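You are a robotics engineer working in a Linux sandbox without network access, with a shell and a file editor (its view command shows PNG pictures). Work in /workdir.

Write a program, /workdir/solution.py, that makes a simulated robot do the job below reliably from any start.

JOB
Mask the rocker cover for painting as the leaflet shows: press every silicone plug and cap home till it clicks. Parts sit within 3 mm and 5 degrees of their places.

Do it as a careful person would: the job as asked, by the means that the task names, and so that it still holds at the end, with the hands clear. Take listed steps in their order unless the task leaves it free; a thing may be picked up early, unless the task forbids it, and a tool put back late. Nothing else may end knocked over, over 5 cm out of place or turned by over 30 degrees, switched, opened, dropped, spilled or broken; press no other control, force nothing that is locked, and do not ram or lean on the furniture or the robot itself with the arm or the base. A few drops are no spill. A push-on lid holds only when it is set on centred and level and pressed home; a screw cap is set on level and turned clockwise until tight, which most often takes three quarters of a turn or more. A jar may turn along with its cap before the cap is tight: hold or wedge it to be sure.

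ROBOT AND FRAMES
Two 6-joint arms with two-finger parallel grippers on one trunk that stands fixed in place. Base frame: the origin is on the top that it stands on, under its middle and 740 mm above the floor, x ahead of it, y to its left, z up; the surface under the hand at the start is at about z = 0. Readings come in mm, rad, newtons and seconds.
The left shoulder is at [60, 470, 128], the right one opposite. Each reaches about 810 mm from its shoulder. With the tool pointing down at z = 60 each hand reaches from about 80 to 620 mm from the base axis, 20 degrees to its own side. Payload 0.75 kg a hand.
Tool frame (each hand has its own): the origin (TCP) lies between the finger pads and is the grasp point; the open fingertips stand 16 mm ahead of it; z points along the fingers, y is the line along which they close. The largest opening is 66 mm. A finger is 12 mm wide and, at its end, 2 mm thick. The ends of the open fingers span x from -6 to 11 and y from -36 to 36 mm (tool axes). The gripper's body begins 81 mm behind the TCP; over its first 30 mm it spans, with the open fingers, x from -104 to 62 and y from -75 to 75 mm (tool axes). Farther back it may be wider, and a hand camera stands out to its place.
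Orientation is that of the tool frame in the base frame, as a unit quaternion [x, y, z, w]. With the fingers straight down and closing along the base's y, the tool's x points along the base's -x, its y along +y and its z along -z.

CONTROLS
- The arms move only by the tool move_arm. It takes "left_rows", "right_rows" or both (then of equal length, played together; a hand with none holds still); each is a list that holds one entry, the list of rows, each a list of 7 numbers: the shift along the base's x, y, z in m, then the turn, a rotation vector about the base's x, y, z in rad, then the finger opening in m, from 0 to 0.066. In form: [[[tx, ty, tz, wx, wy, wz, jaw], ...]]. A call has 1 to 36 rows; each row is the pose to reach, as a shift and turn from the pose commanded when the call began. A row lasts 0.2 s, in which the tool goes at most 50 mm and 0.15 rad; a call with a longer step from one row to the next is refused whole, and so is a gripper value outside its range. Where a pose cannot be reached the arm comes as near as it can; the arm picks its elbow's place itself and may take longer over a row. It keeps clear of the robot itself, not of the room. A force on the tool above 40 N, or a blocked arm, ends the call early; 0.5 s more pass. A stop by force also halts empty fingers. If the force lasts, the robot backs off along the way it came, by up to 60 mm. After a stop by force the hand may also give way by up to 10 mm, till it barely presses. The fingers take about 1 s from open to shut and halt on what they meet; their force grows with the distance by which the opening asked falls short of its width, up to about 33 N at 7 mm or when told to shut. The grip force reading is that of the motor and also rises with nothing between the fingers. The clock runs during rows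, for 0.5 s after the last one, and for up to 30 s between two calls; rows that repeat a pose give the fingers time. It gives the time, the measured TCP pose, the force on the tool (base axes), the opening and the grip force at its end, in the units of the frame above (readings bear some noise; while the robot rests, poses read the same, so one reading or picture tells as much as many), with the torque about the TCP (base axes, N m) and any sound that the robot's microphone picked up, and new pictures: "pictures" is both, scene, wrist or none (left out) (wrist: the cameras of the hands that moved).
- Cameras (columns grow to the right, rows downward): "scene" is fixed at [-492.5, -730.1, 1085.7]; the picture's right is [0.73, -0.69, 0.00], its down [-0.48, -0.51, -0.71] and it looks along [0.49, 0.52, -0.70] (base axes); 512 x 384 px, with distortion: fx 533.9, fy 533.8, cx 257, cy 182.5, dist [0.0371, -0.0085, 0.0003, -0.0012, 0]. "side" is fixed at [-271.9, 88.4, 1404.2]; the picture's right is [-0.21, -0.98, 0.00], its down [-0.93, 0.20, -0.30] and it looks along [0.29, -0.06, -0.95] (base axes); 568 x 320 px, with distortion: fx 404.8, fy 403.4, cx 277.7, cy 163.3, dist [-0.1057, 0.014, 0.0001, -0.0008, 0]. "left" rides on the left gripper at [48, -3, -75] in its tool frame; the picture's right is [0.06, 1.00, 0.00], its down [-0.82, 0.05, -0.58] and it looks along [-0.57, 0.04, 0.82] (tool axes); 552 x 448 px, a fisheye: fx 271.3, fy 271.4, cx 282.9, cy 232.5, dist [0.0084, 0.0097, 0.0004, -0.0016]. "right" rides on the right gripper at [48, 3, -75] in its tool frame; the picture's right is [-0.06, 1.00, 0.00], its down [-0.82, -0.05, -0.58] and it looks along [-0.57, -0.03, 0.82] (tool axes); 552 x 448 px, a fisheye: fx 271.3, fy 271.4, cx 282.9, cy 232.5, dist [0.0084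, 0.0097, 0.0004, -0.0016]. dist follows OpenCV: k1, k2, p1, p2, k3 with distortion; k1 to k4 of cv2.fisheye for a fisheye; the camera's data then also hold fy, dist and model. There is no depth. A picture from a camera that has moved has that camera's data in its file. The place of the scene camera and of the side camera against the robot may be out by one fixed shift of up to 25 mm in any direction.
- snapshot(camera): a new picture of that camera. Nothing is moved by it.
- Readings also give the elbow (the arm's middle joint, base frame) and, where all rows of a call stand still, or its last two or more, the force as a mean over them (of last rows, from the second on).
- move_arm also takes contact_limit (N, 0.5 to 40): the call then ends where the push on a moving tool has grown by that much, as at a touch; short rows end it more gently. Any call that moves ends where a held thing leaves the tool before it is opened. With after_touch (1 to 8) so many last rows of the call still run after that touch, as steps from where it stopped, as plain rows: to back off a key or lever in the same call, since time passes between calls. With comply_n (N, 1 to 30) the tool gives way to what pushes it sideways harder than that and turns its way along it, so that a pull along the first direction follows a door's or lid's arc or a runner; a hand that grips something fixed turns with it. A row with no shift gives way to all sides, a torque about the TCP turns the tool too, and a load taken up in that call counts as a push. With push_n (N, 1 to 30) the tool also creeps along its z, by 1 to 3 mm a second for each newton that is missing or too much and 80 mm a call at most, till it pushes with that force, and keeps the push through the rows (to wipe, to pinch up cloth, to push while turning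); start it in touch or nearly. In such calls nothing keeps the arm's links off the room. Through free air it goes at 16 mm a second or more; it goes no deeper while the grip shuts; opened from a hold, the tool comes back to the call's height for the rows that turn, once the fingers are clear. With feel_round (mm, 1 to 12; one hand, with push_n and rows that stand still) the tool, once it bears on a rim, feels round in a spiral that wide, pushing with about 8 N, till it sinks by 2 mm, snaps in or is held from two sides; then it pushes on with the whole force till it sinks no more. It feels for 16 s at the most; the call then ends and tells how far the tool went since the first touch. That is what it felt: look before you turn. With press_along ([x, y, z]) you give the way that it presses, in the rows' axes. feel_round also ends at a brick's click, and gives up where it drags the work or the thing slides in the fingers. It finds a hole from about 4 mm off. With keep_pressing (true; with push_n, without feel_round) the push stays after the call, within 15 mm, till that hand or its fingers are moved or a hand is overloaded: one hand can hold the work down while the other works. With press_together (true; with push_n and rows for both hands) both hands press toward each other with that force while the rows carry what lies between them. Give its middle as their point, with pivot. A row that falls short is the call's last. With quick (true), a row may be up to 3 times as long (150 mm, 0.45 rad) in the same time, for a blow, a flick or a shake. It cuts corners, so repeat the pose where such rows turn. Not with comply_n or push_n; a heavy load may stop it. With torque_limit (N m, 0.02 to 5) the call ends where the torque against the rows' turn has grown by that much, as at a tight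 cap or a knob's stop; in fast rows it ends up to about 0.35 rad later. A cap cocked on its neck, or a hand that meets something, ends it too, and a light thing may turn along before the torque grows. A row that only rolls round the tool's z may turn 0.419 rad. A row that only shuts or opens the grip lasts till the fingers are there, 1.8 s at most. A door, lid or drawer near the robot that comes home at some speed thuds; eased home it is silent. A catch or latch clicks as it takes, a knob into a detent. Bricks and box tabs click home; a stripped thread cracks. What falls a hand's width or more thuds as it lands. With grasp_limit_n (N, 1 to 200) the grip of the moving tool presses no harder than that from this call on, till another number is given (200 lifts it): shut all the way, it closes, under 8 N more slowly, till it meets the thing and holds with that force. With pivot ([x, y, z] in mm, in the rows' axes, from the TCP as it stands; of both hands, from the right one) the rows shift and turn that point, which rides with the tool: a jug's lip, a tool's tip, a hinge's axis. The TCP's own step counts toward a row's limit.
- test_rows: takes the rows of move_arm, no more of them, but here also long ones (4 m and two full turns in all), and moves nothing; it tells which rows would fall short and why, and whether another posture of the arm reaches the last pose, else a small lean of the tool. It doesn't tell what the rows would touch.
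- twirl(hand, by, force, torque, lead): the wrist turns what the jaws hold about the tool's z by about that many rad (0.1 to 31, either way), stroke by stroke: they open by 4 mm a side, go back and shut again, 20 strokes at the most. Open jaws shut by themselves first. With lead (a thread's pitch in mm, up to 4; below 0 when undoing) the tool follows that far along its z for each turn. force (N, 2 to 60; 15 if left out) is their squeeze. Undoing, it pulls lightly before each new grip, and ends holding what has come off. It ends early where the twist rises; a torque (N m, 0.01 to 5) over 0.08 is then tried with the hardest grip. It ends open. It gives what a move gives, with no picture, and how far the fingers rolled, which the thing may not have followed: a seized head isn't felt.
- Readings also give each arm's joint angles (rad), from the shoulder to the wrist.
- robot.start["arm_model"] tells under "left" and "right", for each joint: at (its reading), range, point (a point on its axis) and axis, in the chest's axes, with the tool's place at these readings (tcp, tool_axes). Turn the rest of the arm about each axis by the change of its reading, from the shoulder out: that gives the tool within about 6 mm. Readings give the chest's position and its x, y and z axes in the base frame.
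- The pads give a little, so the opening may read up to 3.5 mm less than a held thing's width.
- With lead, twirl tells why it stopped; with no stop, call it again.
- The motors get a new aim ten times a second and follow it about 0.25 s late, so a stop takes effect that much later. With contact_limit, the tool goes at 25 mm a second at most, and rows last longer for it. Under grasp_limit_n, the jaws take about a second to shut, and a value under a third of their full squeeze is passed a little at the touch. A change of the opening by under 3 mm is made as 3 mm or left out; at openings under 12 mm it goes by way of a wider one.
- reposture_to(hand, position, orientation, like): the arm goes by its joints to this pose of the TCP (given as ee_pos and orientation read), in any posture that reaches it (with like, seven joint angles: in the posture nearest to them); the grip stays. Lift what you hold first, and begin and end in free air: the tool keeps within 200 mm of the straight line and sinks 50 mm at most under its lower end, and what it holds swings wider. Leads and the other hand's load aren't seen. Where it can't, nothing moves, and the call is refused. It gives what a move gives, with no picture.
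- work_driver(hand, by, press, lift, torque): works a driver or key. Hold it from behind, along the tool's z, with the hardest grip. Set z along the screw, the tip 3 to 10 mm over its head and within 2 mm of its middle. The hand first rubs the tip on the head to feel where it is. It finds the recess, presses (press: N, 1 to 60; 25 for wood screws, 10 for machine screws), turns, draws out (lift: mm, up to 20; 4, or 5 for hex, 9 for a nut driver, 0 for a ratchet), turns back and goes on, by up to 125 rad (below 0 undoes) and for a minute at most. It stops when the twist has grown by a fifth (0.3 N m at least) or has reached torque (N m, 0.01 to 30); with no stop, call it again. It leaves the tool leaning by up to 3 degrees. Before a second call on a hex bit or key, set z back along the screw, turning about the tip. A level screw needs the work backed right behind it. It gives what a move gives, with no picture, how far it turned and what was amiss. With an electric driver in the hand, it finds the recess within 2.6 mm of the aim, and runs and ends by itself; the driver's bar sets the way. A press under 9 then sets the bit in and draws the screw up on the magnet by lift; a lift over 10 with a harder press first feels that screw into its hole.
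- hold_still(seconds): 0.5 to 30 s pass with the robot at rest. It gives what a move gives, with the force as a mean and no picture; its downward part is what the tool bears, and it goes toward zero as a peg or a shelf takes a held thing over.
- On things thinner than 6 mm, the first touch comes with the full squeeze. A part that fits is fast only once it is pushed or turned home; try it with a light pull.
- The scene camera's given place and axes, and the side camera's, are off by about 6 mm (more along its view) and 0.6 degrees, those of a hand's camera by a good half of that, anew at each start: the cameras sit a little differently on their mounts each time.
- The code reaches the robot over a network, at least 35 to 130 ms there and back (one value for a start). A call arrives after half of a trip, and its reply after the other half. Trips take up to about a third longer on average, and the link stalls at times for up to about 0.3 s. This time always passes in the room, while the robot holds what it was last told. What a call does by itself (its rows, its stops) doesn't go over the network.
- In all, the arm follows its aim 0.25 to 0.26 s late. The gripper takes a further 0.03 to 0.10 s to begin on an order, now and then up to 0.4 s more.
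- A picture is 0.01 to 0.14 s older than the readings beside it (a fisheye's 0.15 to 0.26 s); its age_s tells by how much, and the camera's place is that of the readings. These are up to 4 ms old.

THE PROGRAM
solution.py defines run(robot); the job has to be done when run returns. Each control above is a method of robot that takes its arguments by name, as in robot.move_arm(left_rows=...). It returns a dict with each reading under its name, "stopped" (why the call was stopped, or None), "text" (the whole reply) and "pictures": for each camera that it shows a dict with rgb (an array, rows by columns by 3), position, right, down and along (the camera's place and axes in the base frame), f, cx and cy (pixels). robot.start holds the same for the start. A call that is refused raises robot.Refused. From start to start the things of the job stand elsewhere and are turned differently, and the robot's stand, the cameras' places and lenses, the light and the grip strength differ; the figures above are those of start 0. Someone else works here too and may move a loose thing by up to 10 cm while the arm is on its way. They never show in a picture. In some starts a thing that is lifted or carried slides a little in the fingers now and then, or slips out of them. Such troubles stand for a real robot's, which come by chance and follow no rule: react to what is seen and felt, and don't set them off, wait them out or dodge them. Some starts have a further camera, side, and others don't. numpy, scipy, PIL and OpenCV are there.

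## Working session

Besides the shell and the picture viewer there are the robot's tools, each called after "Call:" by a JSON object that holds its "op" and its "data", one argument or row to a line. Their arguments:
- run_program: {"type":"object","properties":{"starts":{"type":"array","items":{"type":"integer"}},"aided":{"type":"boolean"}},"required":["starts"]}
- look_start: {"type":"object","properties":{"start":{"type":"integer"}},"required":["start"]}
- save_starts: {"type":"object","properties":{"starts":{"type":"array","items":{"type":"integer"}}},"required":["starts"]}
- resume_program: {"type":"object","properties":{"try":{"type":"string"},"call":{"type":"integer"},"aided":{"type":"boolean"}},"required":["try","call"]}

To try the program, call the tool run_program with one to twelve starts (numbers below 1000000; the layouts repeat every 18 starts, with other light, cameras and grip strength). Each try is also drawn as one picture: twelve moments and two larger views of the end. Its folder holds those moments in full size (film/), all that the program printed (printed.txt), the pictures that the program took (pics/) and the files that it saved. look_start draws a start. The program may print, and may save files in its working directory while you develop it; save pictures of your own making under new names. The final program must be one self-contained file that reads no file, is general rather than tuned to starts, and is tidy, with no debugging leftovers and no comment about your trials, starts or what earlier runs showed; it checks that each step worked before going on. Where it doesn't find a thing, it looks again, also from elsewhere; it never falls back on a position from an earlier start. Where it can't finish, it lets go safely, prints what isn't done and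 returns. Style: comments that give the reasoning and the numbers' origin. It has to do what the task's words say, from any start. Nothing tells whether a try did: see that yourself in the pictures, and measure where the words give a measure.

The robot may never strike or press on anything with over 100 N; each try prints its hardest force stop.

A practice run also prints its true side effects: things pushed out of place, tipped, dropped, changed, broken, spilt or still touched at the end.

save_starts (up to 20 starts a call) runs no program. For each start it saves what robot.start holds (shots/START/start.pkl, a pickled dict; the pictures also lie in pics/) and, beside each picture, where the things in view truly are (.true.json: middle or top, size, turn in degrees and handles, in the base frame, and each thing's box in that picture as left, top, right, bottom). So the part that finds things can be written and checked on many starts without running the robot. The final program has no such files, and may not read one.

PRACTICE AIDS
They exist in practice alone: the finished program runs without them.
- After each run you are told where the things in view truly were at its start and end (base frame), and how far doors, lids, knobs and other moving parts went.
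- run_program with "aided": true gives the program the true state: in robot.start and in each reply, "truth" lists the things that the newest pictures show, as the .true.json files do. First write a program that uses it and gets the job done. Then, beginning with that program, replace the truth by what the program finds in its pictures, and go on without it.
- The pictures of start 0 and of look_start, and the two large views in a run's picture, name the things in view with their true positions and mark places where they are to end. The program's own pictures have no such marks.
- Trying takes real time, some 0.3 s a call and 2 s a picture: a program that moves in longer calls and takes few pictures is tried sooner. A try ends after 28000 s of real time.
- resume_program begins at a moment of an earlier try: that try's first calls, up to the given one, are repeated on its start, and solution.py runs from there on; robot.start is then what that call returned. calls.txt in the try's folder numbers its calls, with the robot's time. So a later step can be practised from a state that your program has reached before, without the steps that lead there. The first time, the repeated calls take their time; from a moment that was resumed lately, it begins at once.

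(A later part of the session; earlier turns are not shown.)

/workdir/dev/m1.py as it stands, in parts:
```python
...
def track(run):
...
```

Call:
{"op": "run_program", "data": {
  "starts": [22]
}}

```text
start 22: the program ran to its end; ended at 733 s after 281 calls; force stops 1, the hardest at 43 N; side effects: mk cap5 is still touched; picture: runs/024_start22/film.png
truly, at the start (base frame, mm): yellow filler plug middle [161.0, 300.0, 16.0], turned -60.0 degrees; red well plug middle [274.0, 176.0, 15.0], turned 137.0 degrees; red well plug middle [279.0, 308.0, 28.0], turned -90.0 degrees; red well plug middle [359.0, 235.0, 28.0], turned -25.0 degrees; blue thread plug middle [192.0, 382.0, 6.0], turned -102.0 degrees; blue thread plug middle [336.0, 288.0, 27.0], turned -90.0 degrees; blue thread plug middle [244.0, 407.0, 6.0], turned -94.0 degrees; blue thread plug middle [318.0, 335.0, 18.0], turned 76.0 degrees; orange stub cap middle [351.0, -296.0, 21.0], turned 140.0 degrees; orange stub cap middle [224.0, -350.0, 9.0], turned -82.0 degrees; green stud cap middle [274.0, -247.0, 24.0], turned -90.0 degrees; green stud cap middle [258.0, -329.0, 18.0], turned 118.0 degrees; green stud cap middle [338.0, -259.0, 18.0], turned 173.0 degrees; green stud cap middle [193.0, -290.0, 18.0], turned 88.0 degrees; rocker cover middle [270.0, -10.0, 34.0], turned -90.0 degrees; plug board middle [274.0, 270.0, 10.0], turned -90.0 degrees
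truly, at the end (base frame, mm): yellow filler plug middle [161.0, 300.0, 16.0], turned -60.0 degrees; red well plug middle [272.0, 177.0, 15.0], turned 148.0 degrees; red well plug middle [279.0, 308.0, 28.0], turned -90.0 degrees; red well plug middle [359.0, 235.0, 28.0], turned -25.0 degrees; blue thread plug middle [192.0, 382.0, 6.0], turned -102.0 degrees; blue thread plug middle [336.0, 288.0, 27.0], turned -90.0 degrees; blue thread plug middle [244.0, 407.0, 6.0], turned -94.0 degrees; blue thread plug middle [318.0, 335.0, 18.0], turned 76.0 degrees; orange stub cap middle [320.0, -135.0, 74.0], turned -102.0 degrees; orange stub cap middle [224.0, -350.0, 9.0], turned -82.0 degrees; green stud cap middle [318.0, 35.0, 59.0], turned 162.0 degrees; green stud cap middle [256.0, -328.0, 18.0], turned 132.0 degrees; green stud cap middle [275.0, 123.0, 88.0], turned -42.0 degrees; green stud cap middle [193.0, -290.0, 18.0], turned 98.0 degrees; plug board middle [274.0, 270.0, 10.0], turned -90.0 degrees; rocker cover middle [270.0, -10.0, 34.0], turned -90.0 degrees
2 342.23715686798096
```

```bash
cd /workdir; cat > dev/notes.sh <<'E'
#!/bin/bash
# compact view of a run's notes
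tail -n +2 /workdir/runs/$1*/notes.txt | grep -v -E "^(chest|right_|left_|left joints|right joints|th:)" | sed -E 's/, /,/g; s/np.float64//g' | awk '/^ +miss/{sub(/^ +miss /,""); printf "%s ", $1; m=1; next} /^ +F /{sub(/^ +/,""); printf "%s | ", $0; m=1; next} {if(m) print ""; m=0; print}' | cut -c1-${2:-260}
E
chmod +x dev/notes.sh; dev/notes.sh 024 | head -120
```

```text
  end ora v29 sup 0.86 sign 1 facing 0.85 dark 0.52 uneven 0.09
  end ora v30 sup 0.82 sign 1 facing 0.87 dark 0.52 uneven 0.06
  costs [[3.3,3.3],[3.1,3.1]]
PICK ora t146 v31 cost 3.1 [80.0,-286.1,21.2] az0.00 -> None lean 5 sup 0.88 d [0.4,0.3,0.4] str 0
[3.1,1.2,0.4] [-0.6,-0.2,0.2] [0.3,0.3,-0.3] 
    jaw 10.4
    lay 0.02 0.41 [ 141.92 -391.81    9.17] [ 0.31 -0.95  0.  ]
  costs [[3.3,3.3],[0.4,0.4]]
PICK ora t192 v35 cost 0.4 [143.0,-390.4,9.2] az0.00 -> (48,-130) lean -40 sup 0.92 d [-0.2,0.6,-0.5] str 0
[4.1,-0.1,2.2] [-2.4,0.5,-1.2] [3.3,-0.6,0.6] [-1.8,0.5,0.3] [-0.0,-0.5,1.1] 
    jaw 9.9
    over 0.0 2.13 [ 48.77 108.  ]
  held v36 [(212,308),(173,247)] sup [0.7  0.66] tip [-0.1,-0.2,40.8] tilt [0.3,-0.7] chg [-0.6,-0.3,-1.5] [0.7,-0.5] sd [0.2,0.3,0.2,1.4,1.0]
[1.4,-0.1,2.3] [0.4,-0.1,-2.7] [0.3,0.4,0.5] [-0.8,0.1,0.6] 
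  held v38 [(153,250),(169,245)] sup [0.57 0.44] tip [1.1,1.3,23.3] tilt [-0.4,-3.6] chg [0.5,0.7,0.1] [-0.8,-2.7] sd [0.2,0.3,0.2,1.7,1.3]
[-0.4,-0.7,-0.7] [0.8,0.4,0.8] [0.7,0.4,0.0] [-0.6,-0.8,-0.6] 
  held v40 [(148,239),(169,244)] sup [0.52 0.54] tip [-1.6,-0.9,23.4] tilt [1.3,0.4] chg [0.1,-0.4,0.2] [1.2,0.3] sd [0.2,0.3,0.2,1.8,1.1]
[-1.8,0.1,0.6] [-0.4,-0.4,-0.3] [2.0,0.1,-0.6] [-1.1,0.6,0.1] 
  held v42 [(149,236),(172,241)] sup [0.48 0.52] tip [0.8,0.0,23.3] tilt [-1.8,1.4] chg [0.4,-0.4,0.0] [-2.0,1.4] sd [0.2,0.3,0.2,1.6,1.2]
[0.5,-0.6,-0.2] [-0.5,-0.1,-0.1] [0.9,0.3,0.2] [-0.4,0.3,0.6] 
  held v44 [(153,247),(170,240)] sup [0.42 0.55] tip [0.0,0.4,23.3] tilt [0.9,0.3] chg [-0.2,-0.2,-0.0] [1.1,0.6] sd [0.2,0.3,0.2,1.8,1.1]
F 0 [2.1,4.1,18.1] [-2.0,-2.5,24.1] 10.4   | F 7 [2.0,4.7,17.6] [-3.9,-1.9,32.0] 10.1   | F 13 [1.9,3.7,15.0] [-2.9,0.5,37.1] 10.1   | F 19 [2.3,1.7,10.1] [-2.4,3.3,38.6] 9.9   | 
  !! stopped in row 3 (right hand): the force on the tool passed its limit at 43 N (the readings are from after the stop); the commanded pose is now the measured one []
F 25 [1.9,0.5,7.4] [-0.8,-0.2,3.0] 9.9 stopped in row 3 (right hand): the force on the tool passed its limit at 43 N (the readings are from after the stop); the commanded pose is now the measured one  | 
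  held v46 [(122,194),(168,237)] sup [0.49 0.36] tip [1.4,0.9,19.1] tilt [-1.0,5.3] chg [-0.5,0.3,11.8] [-0.1,4.9] sd [0.3,0.4,0.3,2.5,1.6]
  NOCLICK v48 [(269,360),(162,223)] [0.32 0.27] [0.2,1.4,3.8] [9.8,10.3] cover [0.3,-0.4,5.2]
  costs [[3.3]]
PICK ora t278 v50 cost 3.3 [-45.9,-340.1,9.2] az0.00 -> None lean 45 sup 0.67 d [-0.0,-0.5,2.5] str 122
  costs [[4.3]]
PICK ora t308 v55 cost 4.3 [-46.1,-339.9,9.2] az0.00 -> None lean 45 sup 0.61 d [-0.2,-0.5,1.9] str 84
  costs [[5.3]]
PICK ora t330 v60 cost 5.3 [-45.7,-339.7,9.2] az0.00 -> None lean 45 sup 0.69 d [-0.3,-1.0,2.7] str 129
  costs [[6.3]]
PICK ora t356 v65 cost 6.3 [-46.0,-340.2,9.2] az0.00 -> None lean 45 sup 0.73 d [-0.0,-0.7,2.7] str 114
  costs [[7.3]]
PICK ora t381 v70 cost 7.3 [-45.7,-340.0,9.2] az0.00 -> None lean 45 sup 0.80 d [-0.3,-1.2,2.9] str 148
  costs [[8.3]]
PICK ora t410 v75 cost 8.3 [-45.4,-340.1,9.2] az0.00 -> None lean 45 sup 0.62 d [-0.8,-0.4,1.6] str 89
  costs [[9.3]]
PICK ora t441 v80 cost 9.3 [-46.0,-339.9,9.2] az0.00 -> None lean 45 sup 0.72 d [-0.2,-0.8,2.6] str 131
  costs [[10.3]]
PICK ora t466 v85 cost 10.3 [-46.0,-340.2,9.2] az0.00 -> None lean 45 sup 0.65 d [-0.6,-0.5,2.3] str 109
  costs [[11.3]]
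PICK ora t488 v90 cost 11.3 [-45.5,-339.9,9.2] az0.00 -> None lean -30 sup 0.87 d [-0.6,-0.1,0.4] str 0
TEST right hand would fall short: row 8 (row 8: the arm would meet the robot's body; short by 11.0 mm and 0.0 rad; no clear posture reaches the last pose from here; it does with the tool turned by [-0.052,0.227,0.122] rad about the base axes)
  costs [[11.3]]
PICK ora t498 v91 cost 11.3 [-45.5,-339.9,9.2] az0.00 -> None lean 45 sup 0.63 d [-1.0,-0.5,1.9] str 95
  costs [[12.4]]
PICK ora t530 v96 cost 12.4 [-45.5,-339.9,9.2] az0.00 -> None lean 50 sup 0.70 d [-0.4,-1.3,2.8] str 169
  costs [[13.4]]
PICK ora t553 v101 cost 13.4 [-45.8,-339.7,9.2] az0.00 -> None lean 50 sup 0.49 d [-0.4,-0.7,3.2] str 118
  end gre v106 sup 0.60 sign 1 facing 0.90 dark 0.38 uneven 0.06
  end gre v107 sup 0.76 sign 1 facing 0.98 dark 1.03 uneven 0.01
  end gre v108 sup 0.65 sign 1 facing 0.89 dark 0.44 uneven 0.05
  end gre v109 sup 0.53 sign -1 facing 0.77 dark 0.04 uneven 0.98
  costs [[0.5,0.5,0.5,0.5],[0.2,0.2,0.1,0.1],[0.7,0.7,0.6,0.5],[0.5,0.5,0.5,0.5]]
PICK gre t602 v110 cost 0.1 [3.8,-237.7,23.7] az1.00 -> (48,45) lean 15 sup 0.84 d [-0.7,0.1,1.1] str 0
[0.8,0.5,0.1] [-0.6,0.2,-0.2] 
    jaw 11.3
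    over 0.0 1.77 [15.91 72.  ]
  held v111 [(218,262),(230,335)] sup [0.44 0.66] tip [-1.6,0.0,42.8] tilt [1.4,15.3] chg [-0.3,-1.7,1.8] [1.6,15.7] sd [0.5,0.5,0.3,4.9,3.1]
[0.6,0.8,-3.3] [1.2,1.7,5.9] [-1.8,-1.1,-3.5] [0.8,1.0,1.8] 
  held v113 [(176,256),(245,335)] sup [0.55 0.63] tip [0.2,2.0,29.9] tilt [-1.2,-12.7] chg [0.3,0.8,-1.5] [-1.1,-12.6] sd [0.3,0.4,0.2,1.6,1.5]
[-0.9,1.9,3.8] [-0.7,-2.8,-3.9] [1.4,2.7,4.0] [-0.6,-1.3,-1.8] 
  held v115 [(196,263),(242,335)] sup [0.68 0.71] tip [0.8,-0.0,30.8] tilt [-0.1,-1.3] chg [-0.3,-0.6,0.2] [-0.1,-1.0] sd [0.2,0.3,0.3,1.4,1.4]
[0.4,1.3,2.5] [0.9,-1.3,-0.9] [0.5,0.9,0.2] [-0.6,-0.3,-0.2] 
  held v117 [(197,276),(235,333)] sup [0.45 0.69] tip [-0.4,0.2,19.9] tilt [-0.4,-0.4] chg [0.1,0.7,0.2] [-0.3,-0.7] sd [0.3,0.4,0.3,2.4,2.2]
F 0 [0.1,0.2,1.4] [0.4,0.9,10.0] 11.3   | F 7 [-0.1,0.2,0.4] [-1.0,-0.7,14.5] 11.3  SNAP | 
  SEATED v119 [(198,215),(225,317)] [0.74 0.73] [0.0,-0.2,0.4] [0.0,0.6] cover [-0.6,0.3,1.3]
  costs [[0.5,0.5,0.5],[0.7,1.1,0.5],[0.5,0.5,0.5]]
PICK gre t674 v121 cost 0.5 [67.5,-249.7,17.9] az0.00 -> (4,134) lean -45 sup 0.90 d [-1.8,1.2,0.3] str 0
[0.4,-0.9,0.2] [0.7,0.1,-0.7] [-1.4,-0.3,-1.9] [1.5,0.5,0.9] [-0.9,0.2,-0.7] 
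    jaw 7.8
    over 0.0 2.27 [ 44.22 120.  ]
  held v122 [(107,211),(146,226)] sup [0.58 0.79] tip [0.4,-0.3,41.9] tilt [0.3,1.7] chg [0.6,0.4,-1.2] [0.8,2.6] sd [0.3,0.4,0.2,3.2,1.9]
[0.5,-0.2,4.8] [-0.2,0.4,-4.4] [1.3,0.4,2.0] [-0.3,-0.3,1.9] 
  held v124 [(100,269),(110,187)] sup [0.18 0.49] tip [1.3,4.7,23.2] tilt [0.4,-10.9] chg [0.9,3.4,0.7] [0.6,-10.6] sd [0.4,0.6,0.2,3.6,2.7]
[-1.0,1.0,2.5] [0.1,-0.9,-5.6] [1.0,1.7,3.7] [-0.8,-1.2,-0.2] 
  held v126 [(123,210),(135,210)] sup [0.19 0.43] tip [0.4,-1.9,29.3] tilt [-7.5,-1.6] chg [0.4,-2.2,-0.3] [-7.6,-1.7] sd [0.6,0.7,0.3,4.2,4.0]
[1.4,0.7,5.0] [-0.1,-2.3,-4.7] [-0.3,0.7,-0.7] [-0.5,0.2,-1.8] 
  held v128 [(121,206),(120,193)] sup [0.25 0.3 ] tip [0.6,-6.9,28.2] tilt [-6.1,25.6] chg [0.1,-6.4,1.2] [-6.5,25.4] sd [0.3,0.4,0.5,4.2,2.7]
Traceback (most recent call last):
  File "solution.py",line 1904,in run
    for kind in KINDS[3:]: W.fill(kind)
                           ~~~~~~^^^^^^
  File "solution.py",line 1863,in fill
    self.step(kind)
    ~~~~~~~~~^^^^^^
  File "solution.py",line 1850,in step
    return self.seat() if self.place else self.lay_down()
           ~~~~~~~~~^^
  File "solution.py",line 1823,in seat
    hold = self.hold = self.measure(arm,self.hold,home)
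                       ~~~~~~~~~~~~^^^^^^^^^^^^^^^^^^^^^^
  File "solution.py",line 1812,in measure
    raise Trouble(f"the {hold.kind.name} is not to be seen in the fingers")
<run_path>.Trouble: the green stud cap is not to be seen in the fingers
ht_joint angles: [1.016,0.749,0.0,0.981,0.75,1.112,-1.367]
stops so far: 1,the hardest at 43 N t_joint angles: [1.014,0.997,0.0,0.518,0.665,1.454,-1.075]
stops so far: 1,the hardest at 43 N
```

```bash
cd /workdir/dev; grep -h "snap" ../runs/01[0-4]*/printed.txt | cut -c1-150; cat > m3.py <<'E'
from m1 import *
np.set_printoptions(precision=0,linewidth=200)
R=[r for r in track(sys.argv[1])['right'] if r['aims'] is not None]
last=np.zeros(6); prev=None; rows=[]
for r in R:
    if prev is not None and len(r['aims'])>=4 and len(r['aims'])<9:
        want=r['aims'][-1]-prev['aims'][-1]; lead=r['aims'][-2]-r['aims'][-1]; got=r['th']-r['th0']
        if np.abs(want).max()<0.06 and np.abs(want[1:3]).max()>0.001: print('%.0f'%r['t'],'g%.1f'%r['g'][1],'|'.join('%s w%4.0f l%4.0f err%4.0f'%('R' if want[j]*last[j]<0 else ' ',1e3*want[j],1e3*lead[j],1e3*(got[j]-want[j])) for j in (0,1,2,4)))
    d=r['th']-r['th0']; last=np.where(np.abs(d)>0.0015,np.sign(d),last); prev=r
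E
python3 m3.py 024
```

```text
press 20 [4.03, -2.0, 20.65] [ 1.49 79.36 62.42] (array([ 0., 80., 60.]), -119.0, 1) [ 0.  0. 34.] 26.9 ['heard: snap']
press 16 [0.15, 0.18, 11.31] [ 0.81 -0.2  60.41] (array([ 0.,  0., 60.]), -30.0, 3) [ 0.  0. 34.] 26.6 ['heard: snap']
press 16 [3.4, 6.46, 17.96] [ 47.82 -84.55  59.53] (array([ 48., -85.,  60.]), 100.0, 0) [-1.  0. 34.] 17.4 ['heard: snap']
press 16 [3.0, 5.04, 13.8] [ 46.36 -37.52  58.53] (array([ 47., -36.,  59.]), 102.0, 0) [-1. -1. 34.] 11.2 ['heard: snap']
147 g5.6   w   1 l   1 err  -1|R w  -4 l -17 err   2|  w  -4 l  -6 err  -4|R w  -3 l  -4 err  -3
151 g5.9 R w  -2 l  -1 err  -0|  w   6 l  17 err   2|R w -10 l  -7 err  -1|  w  -1 l  -4 err  -1
167 g6.9 R w  -1 l  -1 err   1|  w  20 l  19 err   1|  w   6 l   6 err   1|  w -25 l  -3 err  -1
194 g7.6 R w   9 l   1 err  -0|R w -11 l -21 err  -6|  w   3 l   7 err  -1|R w -10 l  -4 err  -2
198 g7.9 R w   2 l   1 err   0|R w  -2 l -21 err  -3|R w -10 l  -6 err  -4|  w  -3 l  -4 err  -4
199 g7.8 R w  -0 l  -0 err   0|R w   3 l  21 err  -1|R w   4 l   6 err   7|R w   5 l   4 err   4
201 g7.9 R w  -0 l  -0 err   0|  w   1 l  21 err   2|R w  -7 l  -7 err  -5|R w  -5 l  -4 err  -2
204 g8.0 R w  -0 l  -0 err   0|  w  39 l  21 err   3|R w  15 l   6 err   2|R w -50 l  -4 err  -4
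226 g6.9   w   0 l   0 err  -0|R w  35 l  19 err   4|  w  22 l   6 err   1|  w -29 l  -4 err  -0
228 g6.9 R w  -2 l  -1 err   2|R w  -4 l -19 err  -9|R w  -3 l  -7 err   1|R w   1 l   4 err  -0
229 g6.9 R w  -2 l  -1 err  -0|R w   9 l  19 err   0|  w  -1 l  -7 err   1|R w   1 l   3 err  -1
242 g6.9   w   2 l   1 err  -2|  w  -5 l -19 err   3|R w   9 l   7 err  -2|R w -20 l  -4 err  -2
249 g7.0 R w -16 l  -1 err   2|R w  14 l  19 err  -0|  w   0 l   2 err  -0|R w  29 l   4 err  -1
259 g7.0   w  -0 l   0 err   2|  w  16 l   0 err -16|  w   5 l   0 err  -3|  w  -8 l   0 err   3
261 g7.0 R w  -0 l   0 err   5|  w  14 l   0 err -14|  w   4 l   0 err  -4|  w  -7 l   0 err  -2
262 g7.0 R w  -0 l   0 err   0|  w  14 l   0 err  -6|  w   4 l   0 err  -4|  w  -7 l   0 err   2
264 g7.0 R w  -0 l   0 err   2|  w  14 l   0 err -12|  w   4 l   0 err  -2|  w  -7 l   0 err   1
489 g2.0   w  -1 l  -1 err  -6|R w   5 l  11 err   7|R w  -6 l  -7 err  -5|R w   2 l   3 err   5
594 g1.3   w -42 l  -1 err  -1|  w -21 l -11 err -19|  w  36 l   7 err   8|  w -25 l  -6 err  -8
603 g5.9   w   9 l   1 err  -2|R w -19 l -17 err  -2|  w  -2 l  -6 err   0|R w  -2 l  -4 err  -0
608 g6.2   w   1 l   1 err  -1|  w  31 l  18 err  -3|  w  20 l   6 err   2|  w -54 l  -4 err  -4
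630 g9.6   w  -1 l  -1 err  -1|R w  10 l  25 err   9|R w  -7 l  -6 err   1|R w   3 l   5 err   7
632 g9.5 R w   1 l   1 err  -1|R w  -9 l -24 err  -5|  w  -1 l  -7 err   1|R w  -7 l  -5 err  -9
633 g9.5 R w   1 l   1 err  -1|R w   5 l  24 err   2|  w  -0 l  -5 err   0|R w   9 l   5 err   5
634 g9.5 R w   1 l   1 err   1|R w  -2 l -24 err  -3|  w  -1 l  -7 err  -1|R w  -5 l  -5 err  -2
639 g10.3   w   1 l   1 err  -0|R w  -5 l -25 err  -2|  w  -2 l  -8 err  -7|R w  -2 l  -4 err  -3
640 g10.3   w   0 l   0 err  -0|R w   2 l  26 err   0|R w   8 l   8 err  10|R w   3 l   4 err   0
642 g10.3   w   0 l   0 err  -1|R w  -0 l -12 err   0|R w -11 l  -7 err  -5|R w  -0 l  -2 err   0
644 g10.3   w   1 l   1 err  -1|R w  -0 l -12 err   0|R w   6 l   6 err  -6|R w  -0 l  -2 err   2
646 g10.5   w   5 l   1 err   3|  w  23 l  26 err   1|  w  -7 l  -5 err   5|  w   5 l   4 err  -2
647 g10.5 R w  -3 l  -1 err   2|R w  -0 l -22 err   0|  w  -6 l  -8 err  -4|  w   2 l   5 err   2
655 g10.5 R w   0 l   0 err  -0|  w  22 l   0 err -22|  w   9 l   0 err  -5|R w   7 l   0 err -12
657 g10.5   w  -0 l   0 err   0|R w -52 l  13 err  51|R w -10 l   3 err  10|  w  -9 l   2 err   7
683 g4.4   w  -0 l  -0 err  -3|  w   4 l  15 err   1|R w  -2 l  -7 err   2|R w  -2 l  -2 err   6
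711 g11.3   w  -1 l  -1 err   1|R w  -9 l -27 err  -8|  w   1 l   4 err  -1|R w   1 l   5 err   4
712 g11.3   w  -1 l  -1 err   1|R w   8 l  28 err  -2|  w   2 l   9 err  12|R w  -4 l  -4 err  -8
714 g11.4   w  -1 l  -1 err   1|  w   2 l  28 err   9|R w -13 l  -4 err -13|R w   8 l   3 err   9
716 g11.3   w  -1 l  -1 err   1|R w  -9 l -27 err  -2|R w  13 l   4 err  -2|R w  -9 l  -3 err  -3
720 g11.8   w   2 l   1 err   1|R w  -5 l -28 err  -4|R w   3 l   2 err -10|R w  -4 l  -2 err   6
722 g11.8 R w  -1 l  -1 err  -1|R w   4 l  29 err  -4|R w  11 l  10 err  19|R w  -7 l  -5 err  -7
723 g11.8 R w   1 l   1 err  -1|R w   4 l  28 err   8|R w -20 l  -3 err -15|R w   8 l   2 err   6
728 g12.3   w  -2 l  -1 err   2|  w   3 l  26 err   0|  w -20 l   3 err -15|  w   9 l   0 err   1
730 g12.3   w  -2 l  -1 err  -2|R w  -1 l -26 err  -2|R w  16 l  -0 err   3|R w  -1 l  -1 err   1
732 g12.3 R w   2 l   1 err  -2|  w   0 l  11 err  -0|R w   4 l   9 err   8|R w  -3 l  -4 err  -4
```

```bash
cd /workdir; wc -l src/*.py dev/*.py | tail -60; cat src/a_base.py src/b_kin.py
```

```text
    88 dev/ba1.py
    92 dev/ba2.py
    62 dev/cov0.py
    27 dev/e1.py
    18 dev/e10.py
    28 dev/e11.py
    37 dev/e12.py
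    15 dev/e13.py
     6 dev/e14.py
     9 dev/e15.py
    13 dev/e16.py
    42 dev/e2.py
    41 dev/e3.py
    31 dev/e4.py
    10 dev/e5.py
    17 dev/e6.py
    10 dev/e7.py
    23 dev/e8.py
    16 dev/e9.py
    34 dev/explib.py
    13 dev/fing0.py
    12 dev/fing1.py
    54 dev/fing2.py
    14 dev/fr0.py
    27 dev/geo.py
     9 dev/h1.py
    14 dev/h2.py
     7 dev/h3.py
    25 dev/k1.py
    13 dev/k2.py
    15 dev/k3.py
    28 dev/kin0.py
    22 dev/kin1.py
    47 dev/lib.py
    20 dev/lib2.py
    21 dev/m1.py
     8 dev/m2.py
     9 dev/m3.py
    14 dev/mont.py
    13 dev/p1.py
     5 dev/q1.py
    10 dev/s1.py
    21 dev/s2.py
     6 dev/sub.py
    22 dev/t1.py
    19 dev/w1.py
    23 dev/w10.py
    27 dev/w11.py
    12 dev/w12.py
    22 dev/w13.py
    21 dev/w2.py
    16 dev/w3.py
    19 dev/w4.py
     6 dev/w5.py
    19 dev/w6.py
    10 dev/w7.py
    11 dev/w8.py
    17 dev/w9.py
    36 dev/xl.py
  3223 total
import itertools
from dataclasses import dataclass, replace
from functools import cached_property

import cv2
import numpy as np
from scipy.linalg import block_diag
from scipy.optimize import linear_sum_assignment
from scipy.spatial import cKDTree
from scipy.spatial.transform import Rotation

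# ---------------------------------------------------------------------------
# The things of the job.  Lengths are in mm.  All places are given in the
# cover's frame: origin under its middle on the bench, x away from the robot,
# y to the left (toward the filler neck), z up.  The sizes were measured in
# calibrated close pictures.
# ---------------------------------------------------------------------------
UP = np.array([0.0, 0.0, 1.0])


@dataclass(frozen=True, eq=False)
class Kind:
    """A sort of part, and the places on the cover that take it."""
    name: str
    cap: bool          # a cap goes over a pin, a plug into a bore
    length: float
    r_tip: float       # radius of the end that goes first
    r_top: float       # radius of the end that is pressed on
    chamfer: float     # of that top end
    hue: tuple         # range of its hue in degrees, and its least saturation
    tint: tuple        # weights of R, G, B that set its colour off from the bench
    r_fit: float       # radius of the bore or of the pin
    r_boss: float      # radius of the boss round the bore, or of the pad under the pin
    z_boss: float      # height of that boss or pad
    z_mouth: float     # height at which part and place meet: the bore's rim, the pin's end
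    z_home: float      # height of the part's tip once it is home
    places: tuple


YELLOW = Kind("yellow filler plug", False, 31.6, 13.6, 18.5, 0.9, (41, 68, 0.50), (0.3, 0.8, -1.5),
              16.0, 20.5, 55.5, 55.5, 44.0, ((-44, 120),))
RED = Kind("red well plug", False, 31.6, 9.5, 14.4, 0.9, (-20, 12, 0.45), (1.0, -1.6, 0.2),
           12.0, 16.5, 55.3, 55.3, 44.0, ((0, 80), (0, 0), (0, -80)))
BLUE = Kind("blue thread plug", False, 29.5, 3.5, 7.7, 1.2, (205, 240, 0.42), (-1.0, -0.3, 1.1),
            5.4, 10.0, 54.4, 54.4, 44.0, ((0, -132), (-48, -120), (-48, -40), (-48, 40)))
ORANGE = Kind("orange stub cap", True, 26.0, 9.1, 9.1, 2.3, (14, 40, 0.58), (1.2, -0.4, -1.6),
              5.55, 10.1, 46.4, 67.0, 47.0, ((48, -85), (48, -130)))
GREEN = Kind("green stud cap", True, 23.4, 5.9, 5.9, 1.8, (85, 155, 0.30), (-1.1, 1.5, -0.4),
             2.75, 7.1, 46.4, 64.0, 47.0, ((50, 122), (4, 134), (48, 45), (48, -35)))
KINDS = (YELLOW, RED, BLUE, ORANGE, GREEN)      # the order of the leaflet's steps 2 to 6
PLACES = [(kind, xy) for kind in KINDS for xy in kind.places]
FLANGE = np.array([86.0, 170.0, 4.5])           # half width, half length, height
DECK = np.array([73.0, 157.0, 46.0])            # the same of the cover's raised body


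# ---------------------------------------------------------------------------
# Small geometry
# ---------------------------------------------------------------------------
def unit(v):
    return v / (np.linalg.norm(v, axis=-1, keepdims=True) + 1e-12)


def turn(rotvec):
    return Rotation.from_rotvec(rotvec).as_matrix()


def turn_between(R_to, R_from):
    """Rotation vector, in the outer frame, that takes R_from to R_to."""
    return Rotation.from_matrix(R_to @ np.swapaxes(R_from, -1, -2)).as_rotvec()


def about(axis, angle):
    """Rotations by the given angles about the x (0), y (1) or z (2) axis."""
    c, s = np.cos(angle), np.sin(angle)
    i, j = (axis + 1) % 3, (axis + 2) % 3
    R = np.zeros(np.shape(angle) + (3, 3))
    R[..., axis, axis] = 1
    R[..., i, i] = R[..., j, j] = c
    R[..., j, i], R[..., i, j] = s, -s
    return R


def apply(R, v):
    return np.einsum("...ij,...j->...i", R, v)


def across(axis):
    """Two unit vectors square to the axis and to each other."""
    u = unit(np.cross(axis, np.eye(3)[np.argmin(np.abs(axis))]))
    return u, np.cross(axis, u)


def corners(low, high):
    return np.array(list(itertools.product(*zip(low, high))), float)


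def circle(centre, radius, count=16):
    a = np.arange(count) * 2 * np.pi / count
    return np.asarray(centre, float) + radius * np.c_[np.cos(a), np.sin(a), 0 * a]


def placed(points, R, p):
    """Points given in a moving frame, for one pose of it or for each of many."""
    return points @ np.swapaxes(R, -1, -2) + p[..., None, :]


def hand_axes(heading, lean):
    """Tool axes of a hand whose camera looks toward `heading`.  With no lean the
    fingers point straight down; a positive lean swings them toward the heading,
    which lowers the camera, and a negative one lowers the bracket opposite."""
    return about(2, heading) @ about(1, np.pi - lean)


def gauss_newton(residual, x, steps, delta=1e-4):
    """Least squares.  `residual` gives (values, their robust scales); a value
    beyond its scale counts ever less.  Returns x and its information matrix."""
    x = np.array(x, float)
    for _ in range(steps):
        r, scale = residual(x)
        jac = np.stack([(residual(x + e)[0] - r) / delta for e in np.eye(len(x)) * delta], 1)
        w = 1 / (1 + (r / scale) ** 2)
        info = jac.T @ (jac * w[:, None])
        x -= np.linalg.solve(info + 1e-9 * np.eye(len(x)), jac.T @ (w * r))
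    return x, info


def with_prior(values, scale, prior):
    """Joins measured residuals and prior ones, which are never discounted."""
    return (np.r_[values, prior],
            np.r_[np.broadcast_to(scale, len(values)), np.full(len(prior), np.inf)])


# ---------------------------------------------------------------------------
# Kinematics and their calibration
# ---------------------------------------------------------------------------
JOINTS = [0, 1, 3, 4, 5, 6]        # of the seven readings, the third is no joint
JOINT_AXES = (2, 1, 1, 2, 1, 2)    # with the arm straight up: z, y, y, z, y, z


class Linkage:
    """One arm as its motors read it, in the robot's base frame.  The angles are
    signed so that both arms have the same formulas."""

    def __init__(self, model, chest):
        R, t, axes, points = np.eye(3), np.array(chest, float), [], []
        for j in JOINTS:                                   # unwind the model to all zeros
            axis, point = unit(np.array(model["axis"][j])), np.array(model["point"][j])
            axes.append(R @ axis)
            points.append(R @ point + t)
            back = turn(-model["at"][j] * axis)
            t, R = t + R @ (point - back @ point), R @ back
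        self.sign = np.sign([a[k] for a, k in zip(axes, JOINT_AXES)])
        self.limits = np.sort(np.array(model["range"])[JOINTS] * self.sign[:, None], 1)
        self.shoulder = points[1]
        self.upper = (points[2] - points[1]) * [1, 0, 1]
        self.fore = points[4][2] - points[2][2]
        self.hand = (R @ model["tcp"] + t)[2] - points[4][2]

    def chain(self, th):
        """Tool axes, TCP, and each joint's axis and a point on it."""
        R, axes, frames = np.eye(3), [], []
        for j, k in enumerate(JOINT_AXES):
            R = R @ about(k, th[..., j])
            axes.append(R[..., k])
            frames.append(R)
        shoulder = np.broadcast_to(self.shoulder, axes[0].shape)
        elbow = shoulder + frames[1] @ self.upper
        wrist = elbow + frames[2][..., 2] * self.fore
        points = [shoulder, shoulder, elbow, wrist, wrist, wrist]
        return R, wrist + R[..., 2] * self.hand, np.stack(axes, -2), np.stack(points, -2)

    def pose(self, th):
        return self.chain(th)[:2]

    def jacobian(self, th, point=(0, 0, 0)):
        """Shift (mm) of a point of the tool, and the tool's turn, per radian of each joint."""
        R, p, axes, points = self.chain(th)
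        return np.r_[np.cross(axes, p + R @ np.array(point, float) - points).T, axes.T]

    def angles(self, R, p):
        """Joint angles for a pose, elbow up and wrist bent down; NaN beyond reach."""
        w = p - R[..., 2] * self.hand - self.shoulder
        upper, crank = np.linalg.norm(self.upper), np.arctan2(self.upper[0], self.upper[2])
        out = np.hypot(w[..., 0], w[..., 1])
        cos = (out ** 2 + w[..., 2] ** 2 - upper ** 2 - self.fore ** 2) / (2 * upper * self.fore)
        bend = np.arccos(np.where(np.abs(cos) < 1, cos, np.nan))
        th0 = np.arctan2(w[..., 1], w[..., 0])
        th1 = (np.arctan2(out, w[..., 2]) - crank
               - np.arctan2(self.fore * np.sin(bend), upper + self.fore * np.cos(bend)))
        th2 = bend + crank
        W = np.swapaxes(about(2, th0) @ about(1, th1 + th2), -1, -2) @ R
        return np.stack([th0, th1, th2, np.arctan2(W[..., 1, 2], W[..., 0, 2]),
                         np.arccos(np.clip(W[..., 2, 2], -1, 1)),
                         np.arctan2(W[..., 2, 1], -W[..., 2, 0])], -1)

    def weight_torque(self, th):
        """Torque of the arm's own weight at each joint, N m, from rough link masses."""
        R, p, axes, points = self.chain(th)
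        shoulder, elbow, wrist = points[..., 1, :], points[..., 2, :], points[..., 4, :]
        masses = ((0.8, 0.25 * shoulder + 0.75 * elbow, 2), (1.1, 0.5 * (elbow + wrist), 3),
                  (1.0, p + R @ np.array([-15.0, 0, -120]), 6))
        torque = np.zeros(th.shape)
        for kg, centre, joints in masses:
            moment = np.cross(centre[..., None, :] - points, -9.81e-3 * kg * UP)
            torque[..., :joints] += (moment * axes).sum(-1)[..., :joints]
        return torque


class Calibration:
    """Where the tool truly is, in the cover's frame, for given joint readings.

    The readings are degrees off, but in an orderly way: each joint has a zero
    error and bends under weight, and the arm's foot stands somewhere relative to
    the cover.  Every picture that shows the cover refines these numbers."""

    # Prior spreads: zero errors (rad), bending (rad per N m), the foot's turn (rad)
    # and shift (mm), and what the fingers' outline leaves open of the camera's mount.
    SPREAD = np.r_[[0.05] * 6, 1e-6, 0.002, 0.004, 0.015, 0.015, 1e-6,
                   0.008, 0.008, 0.2, 200, 200, 4, [0.003] * 3, [0.3] * 3]
    # What this model cannot explain in one picture (play in the gears): rad, mm.
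    SLACK = np.r_[[0.003] * 3, [0.6] * 3]

    def __init__(self, linkage):
        self.linkage = linkage
        self.x = np.zeros(len(self.SPREAD))
        self.mount = None          # the camera's axes and place in the tool frame
        self.sightings = []

    def tool(self, th, x=None):
        x = (self.x if x is None else x) * self.SPREAD
        R, p = self.linkage.pose(th + x[:6] + x[6:12] * self.linkage.weight_torque(th))
        foot = turn(x[12:15])
        return foot @ R, (p - self.linkage.shoulder) @ foot.T + self.linkage.shoulder + x[15:18]

    def shoulder(self):
        return self.linkage.shoulder + (self.x * self.SPREAD)[15:18]

    def elbow(self, th):
        return self.linkage.chain(th)[3][..., 2, :] - self.linkage.shoulder + self.shoulder()

    def elbow_back(self, th):
        """The upper arm's far end, from which the elbow joint is cranked forward."""
        th = th + (self.x * self.SPREAD)[:6]
        return self.shoulder() + (about(2, th[..., 0]) @ about(1, th[..., 1]))[..., 2] * self.linkage.upper[2]

    def camera_in_tool(self, x=None):
        x = (self.x if x is None else x) * self.SPREAD
        return turn(x[18:21]) @ self.mount[0], self.mount[1] + x[21:24]

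    def camera(self, th, x=None):
        (R, p), (Rm, pm) = self.tool(th, x), self.camera_in_tool(x)
        return R @ Rm, p + R @ pm

    def angles(self, R, p):
        """The joint readings at which the tool is truly at this pose."""
        x = self.x * self.SPREAD
        foot, shoulder = turn(x[12:15]), self.linkage.shoulder
        th = self.linkage.angles(foot.T @ R, (p - x[15:18] - shoulder) @ foot + shoulder) - x[:6]
        return th - x[6:12] * self.linkage.weight_torque(th)

    def stand_with(self, other):
        """Both arms stand on one base, so the other's foot is a first guess at this one's."""
        self.x[12:18] = other.x[12:18]
        arm_to_arm = self.linkage.shoulder - other.linkage.shoulder
        self.x[15:18] += (turn((other.x * self.SPREAD)[12:15]) @ arm_to_arm - arm_to_arm) / self.SPREAD[15:18]

    def add(self, th, R, p, covariance):
        whiten = np.linalg.cholesky(np.linalg.inv(covariance + np.diag(self.SLACK ** 2))).T
        self.sightings.append((th, R, p, whiten))
        th, R, p, whiten = map(np.array, zip(*self.sightings))

        def residual(x):
            Rc, pc = self.camera(th, x)
            return with_prior(apply(whiten, np.c_[turn_between(Rc, R), pc - p]).ravel(), 4.0, x)

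        if len(self.sightings) == 1:       # the first one tells where the cover is at all
            self.x[15:17] += (p[0] - self.camera(th[0])[1])[:2] / self.SPREAD[15:17]
        self.x = gauss_newton(residual, self.x, 8 if len(th) < 8 else 2)[0]
```

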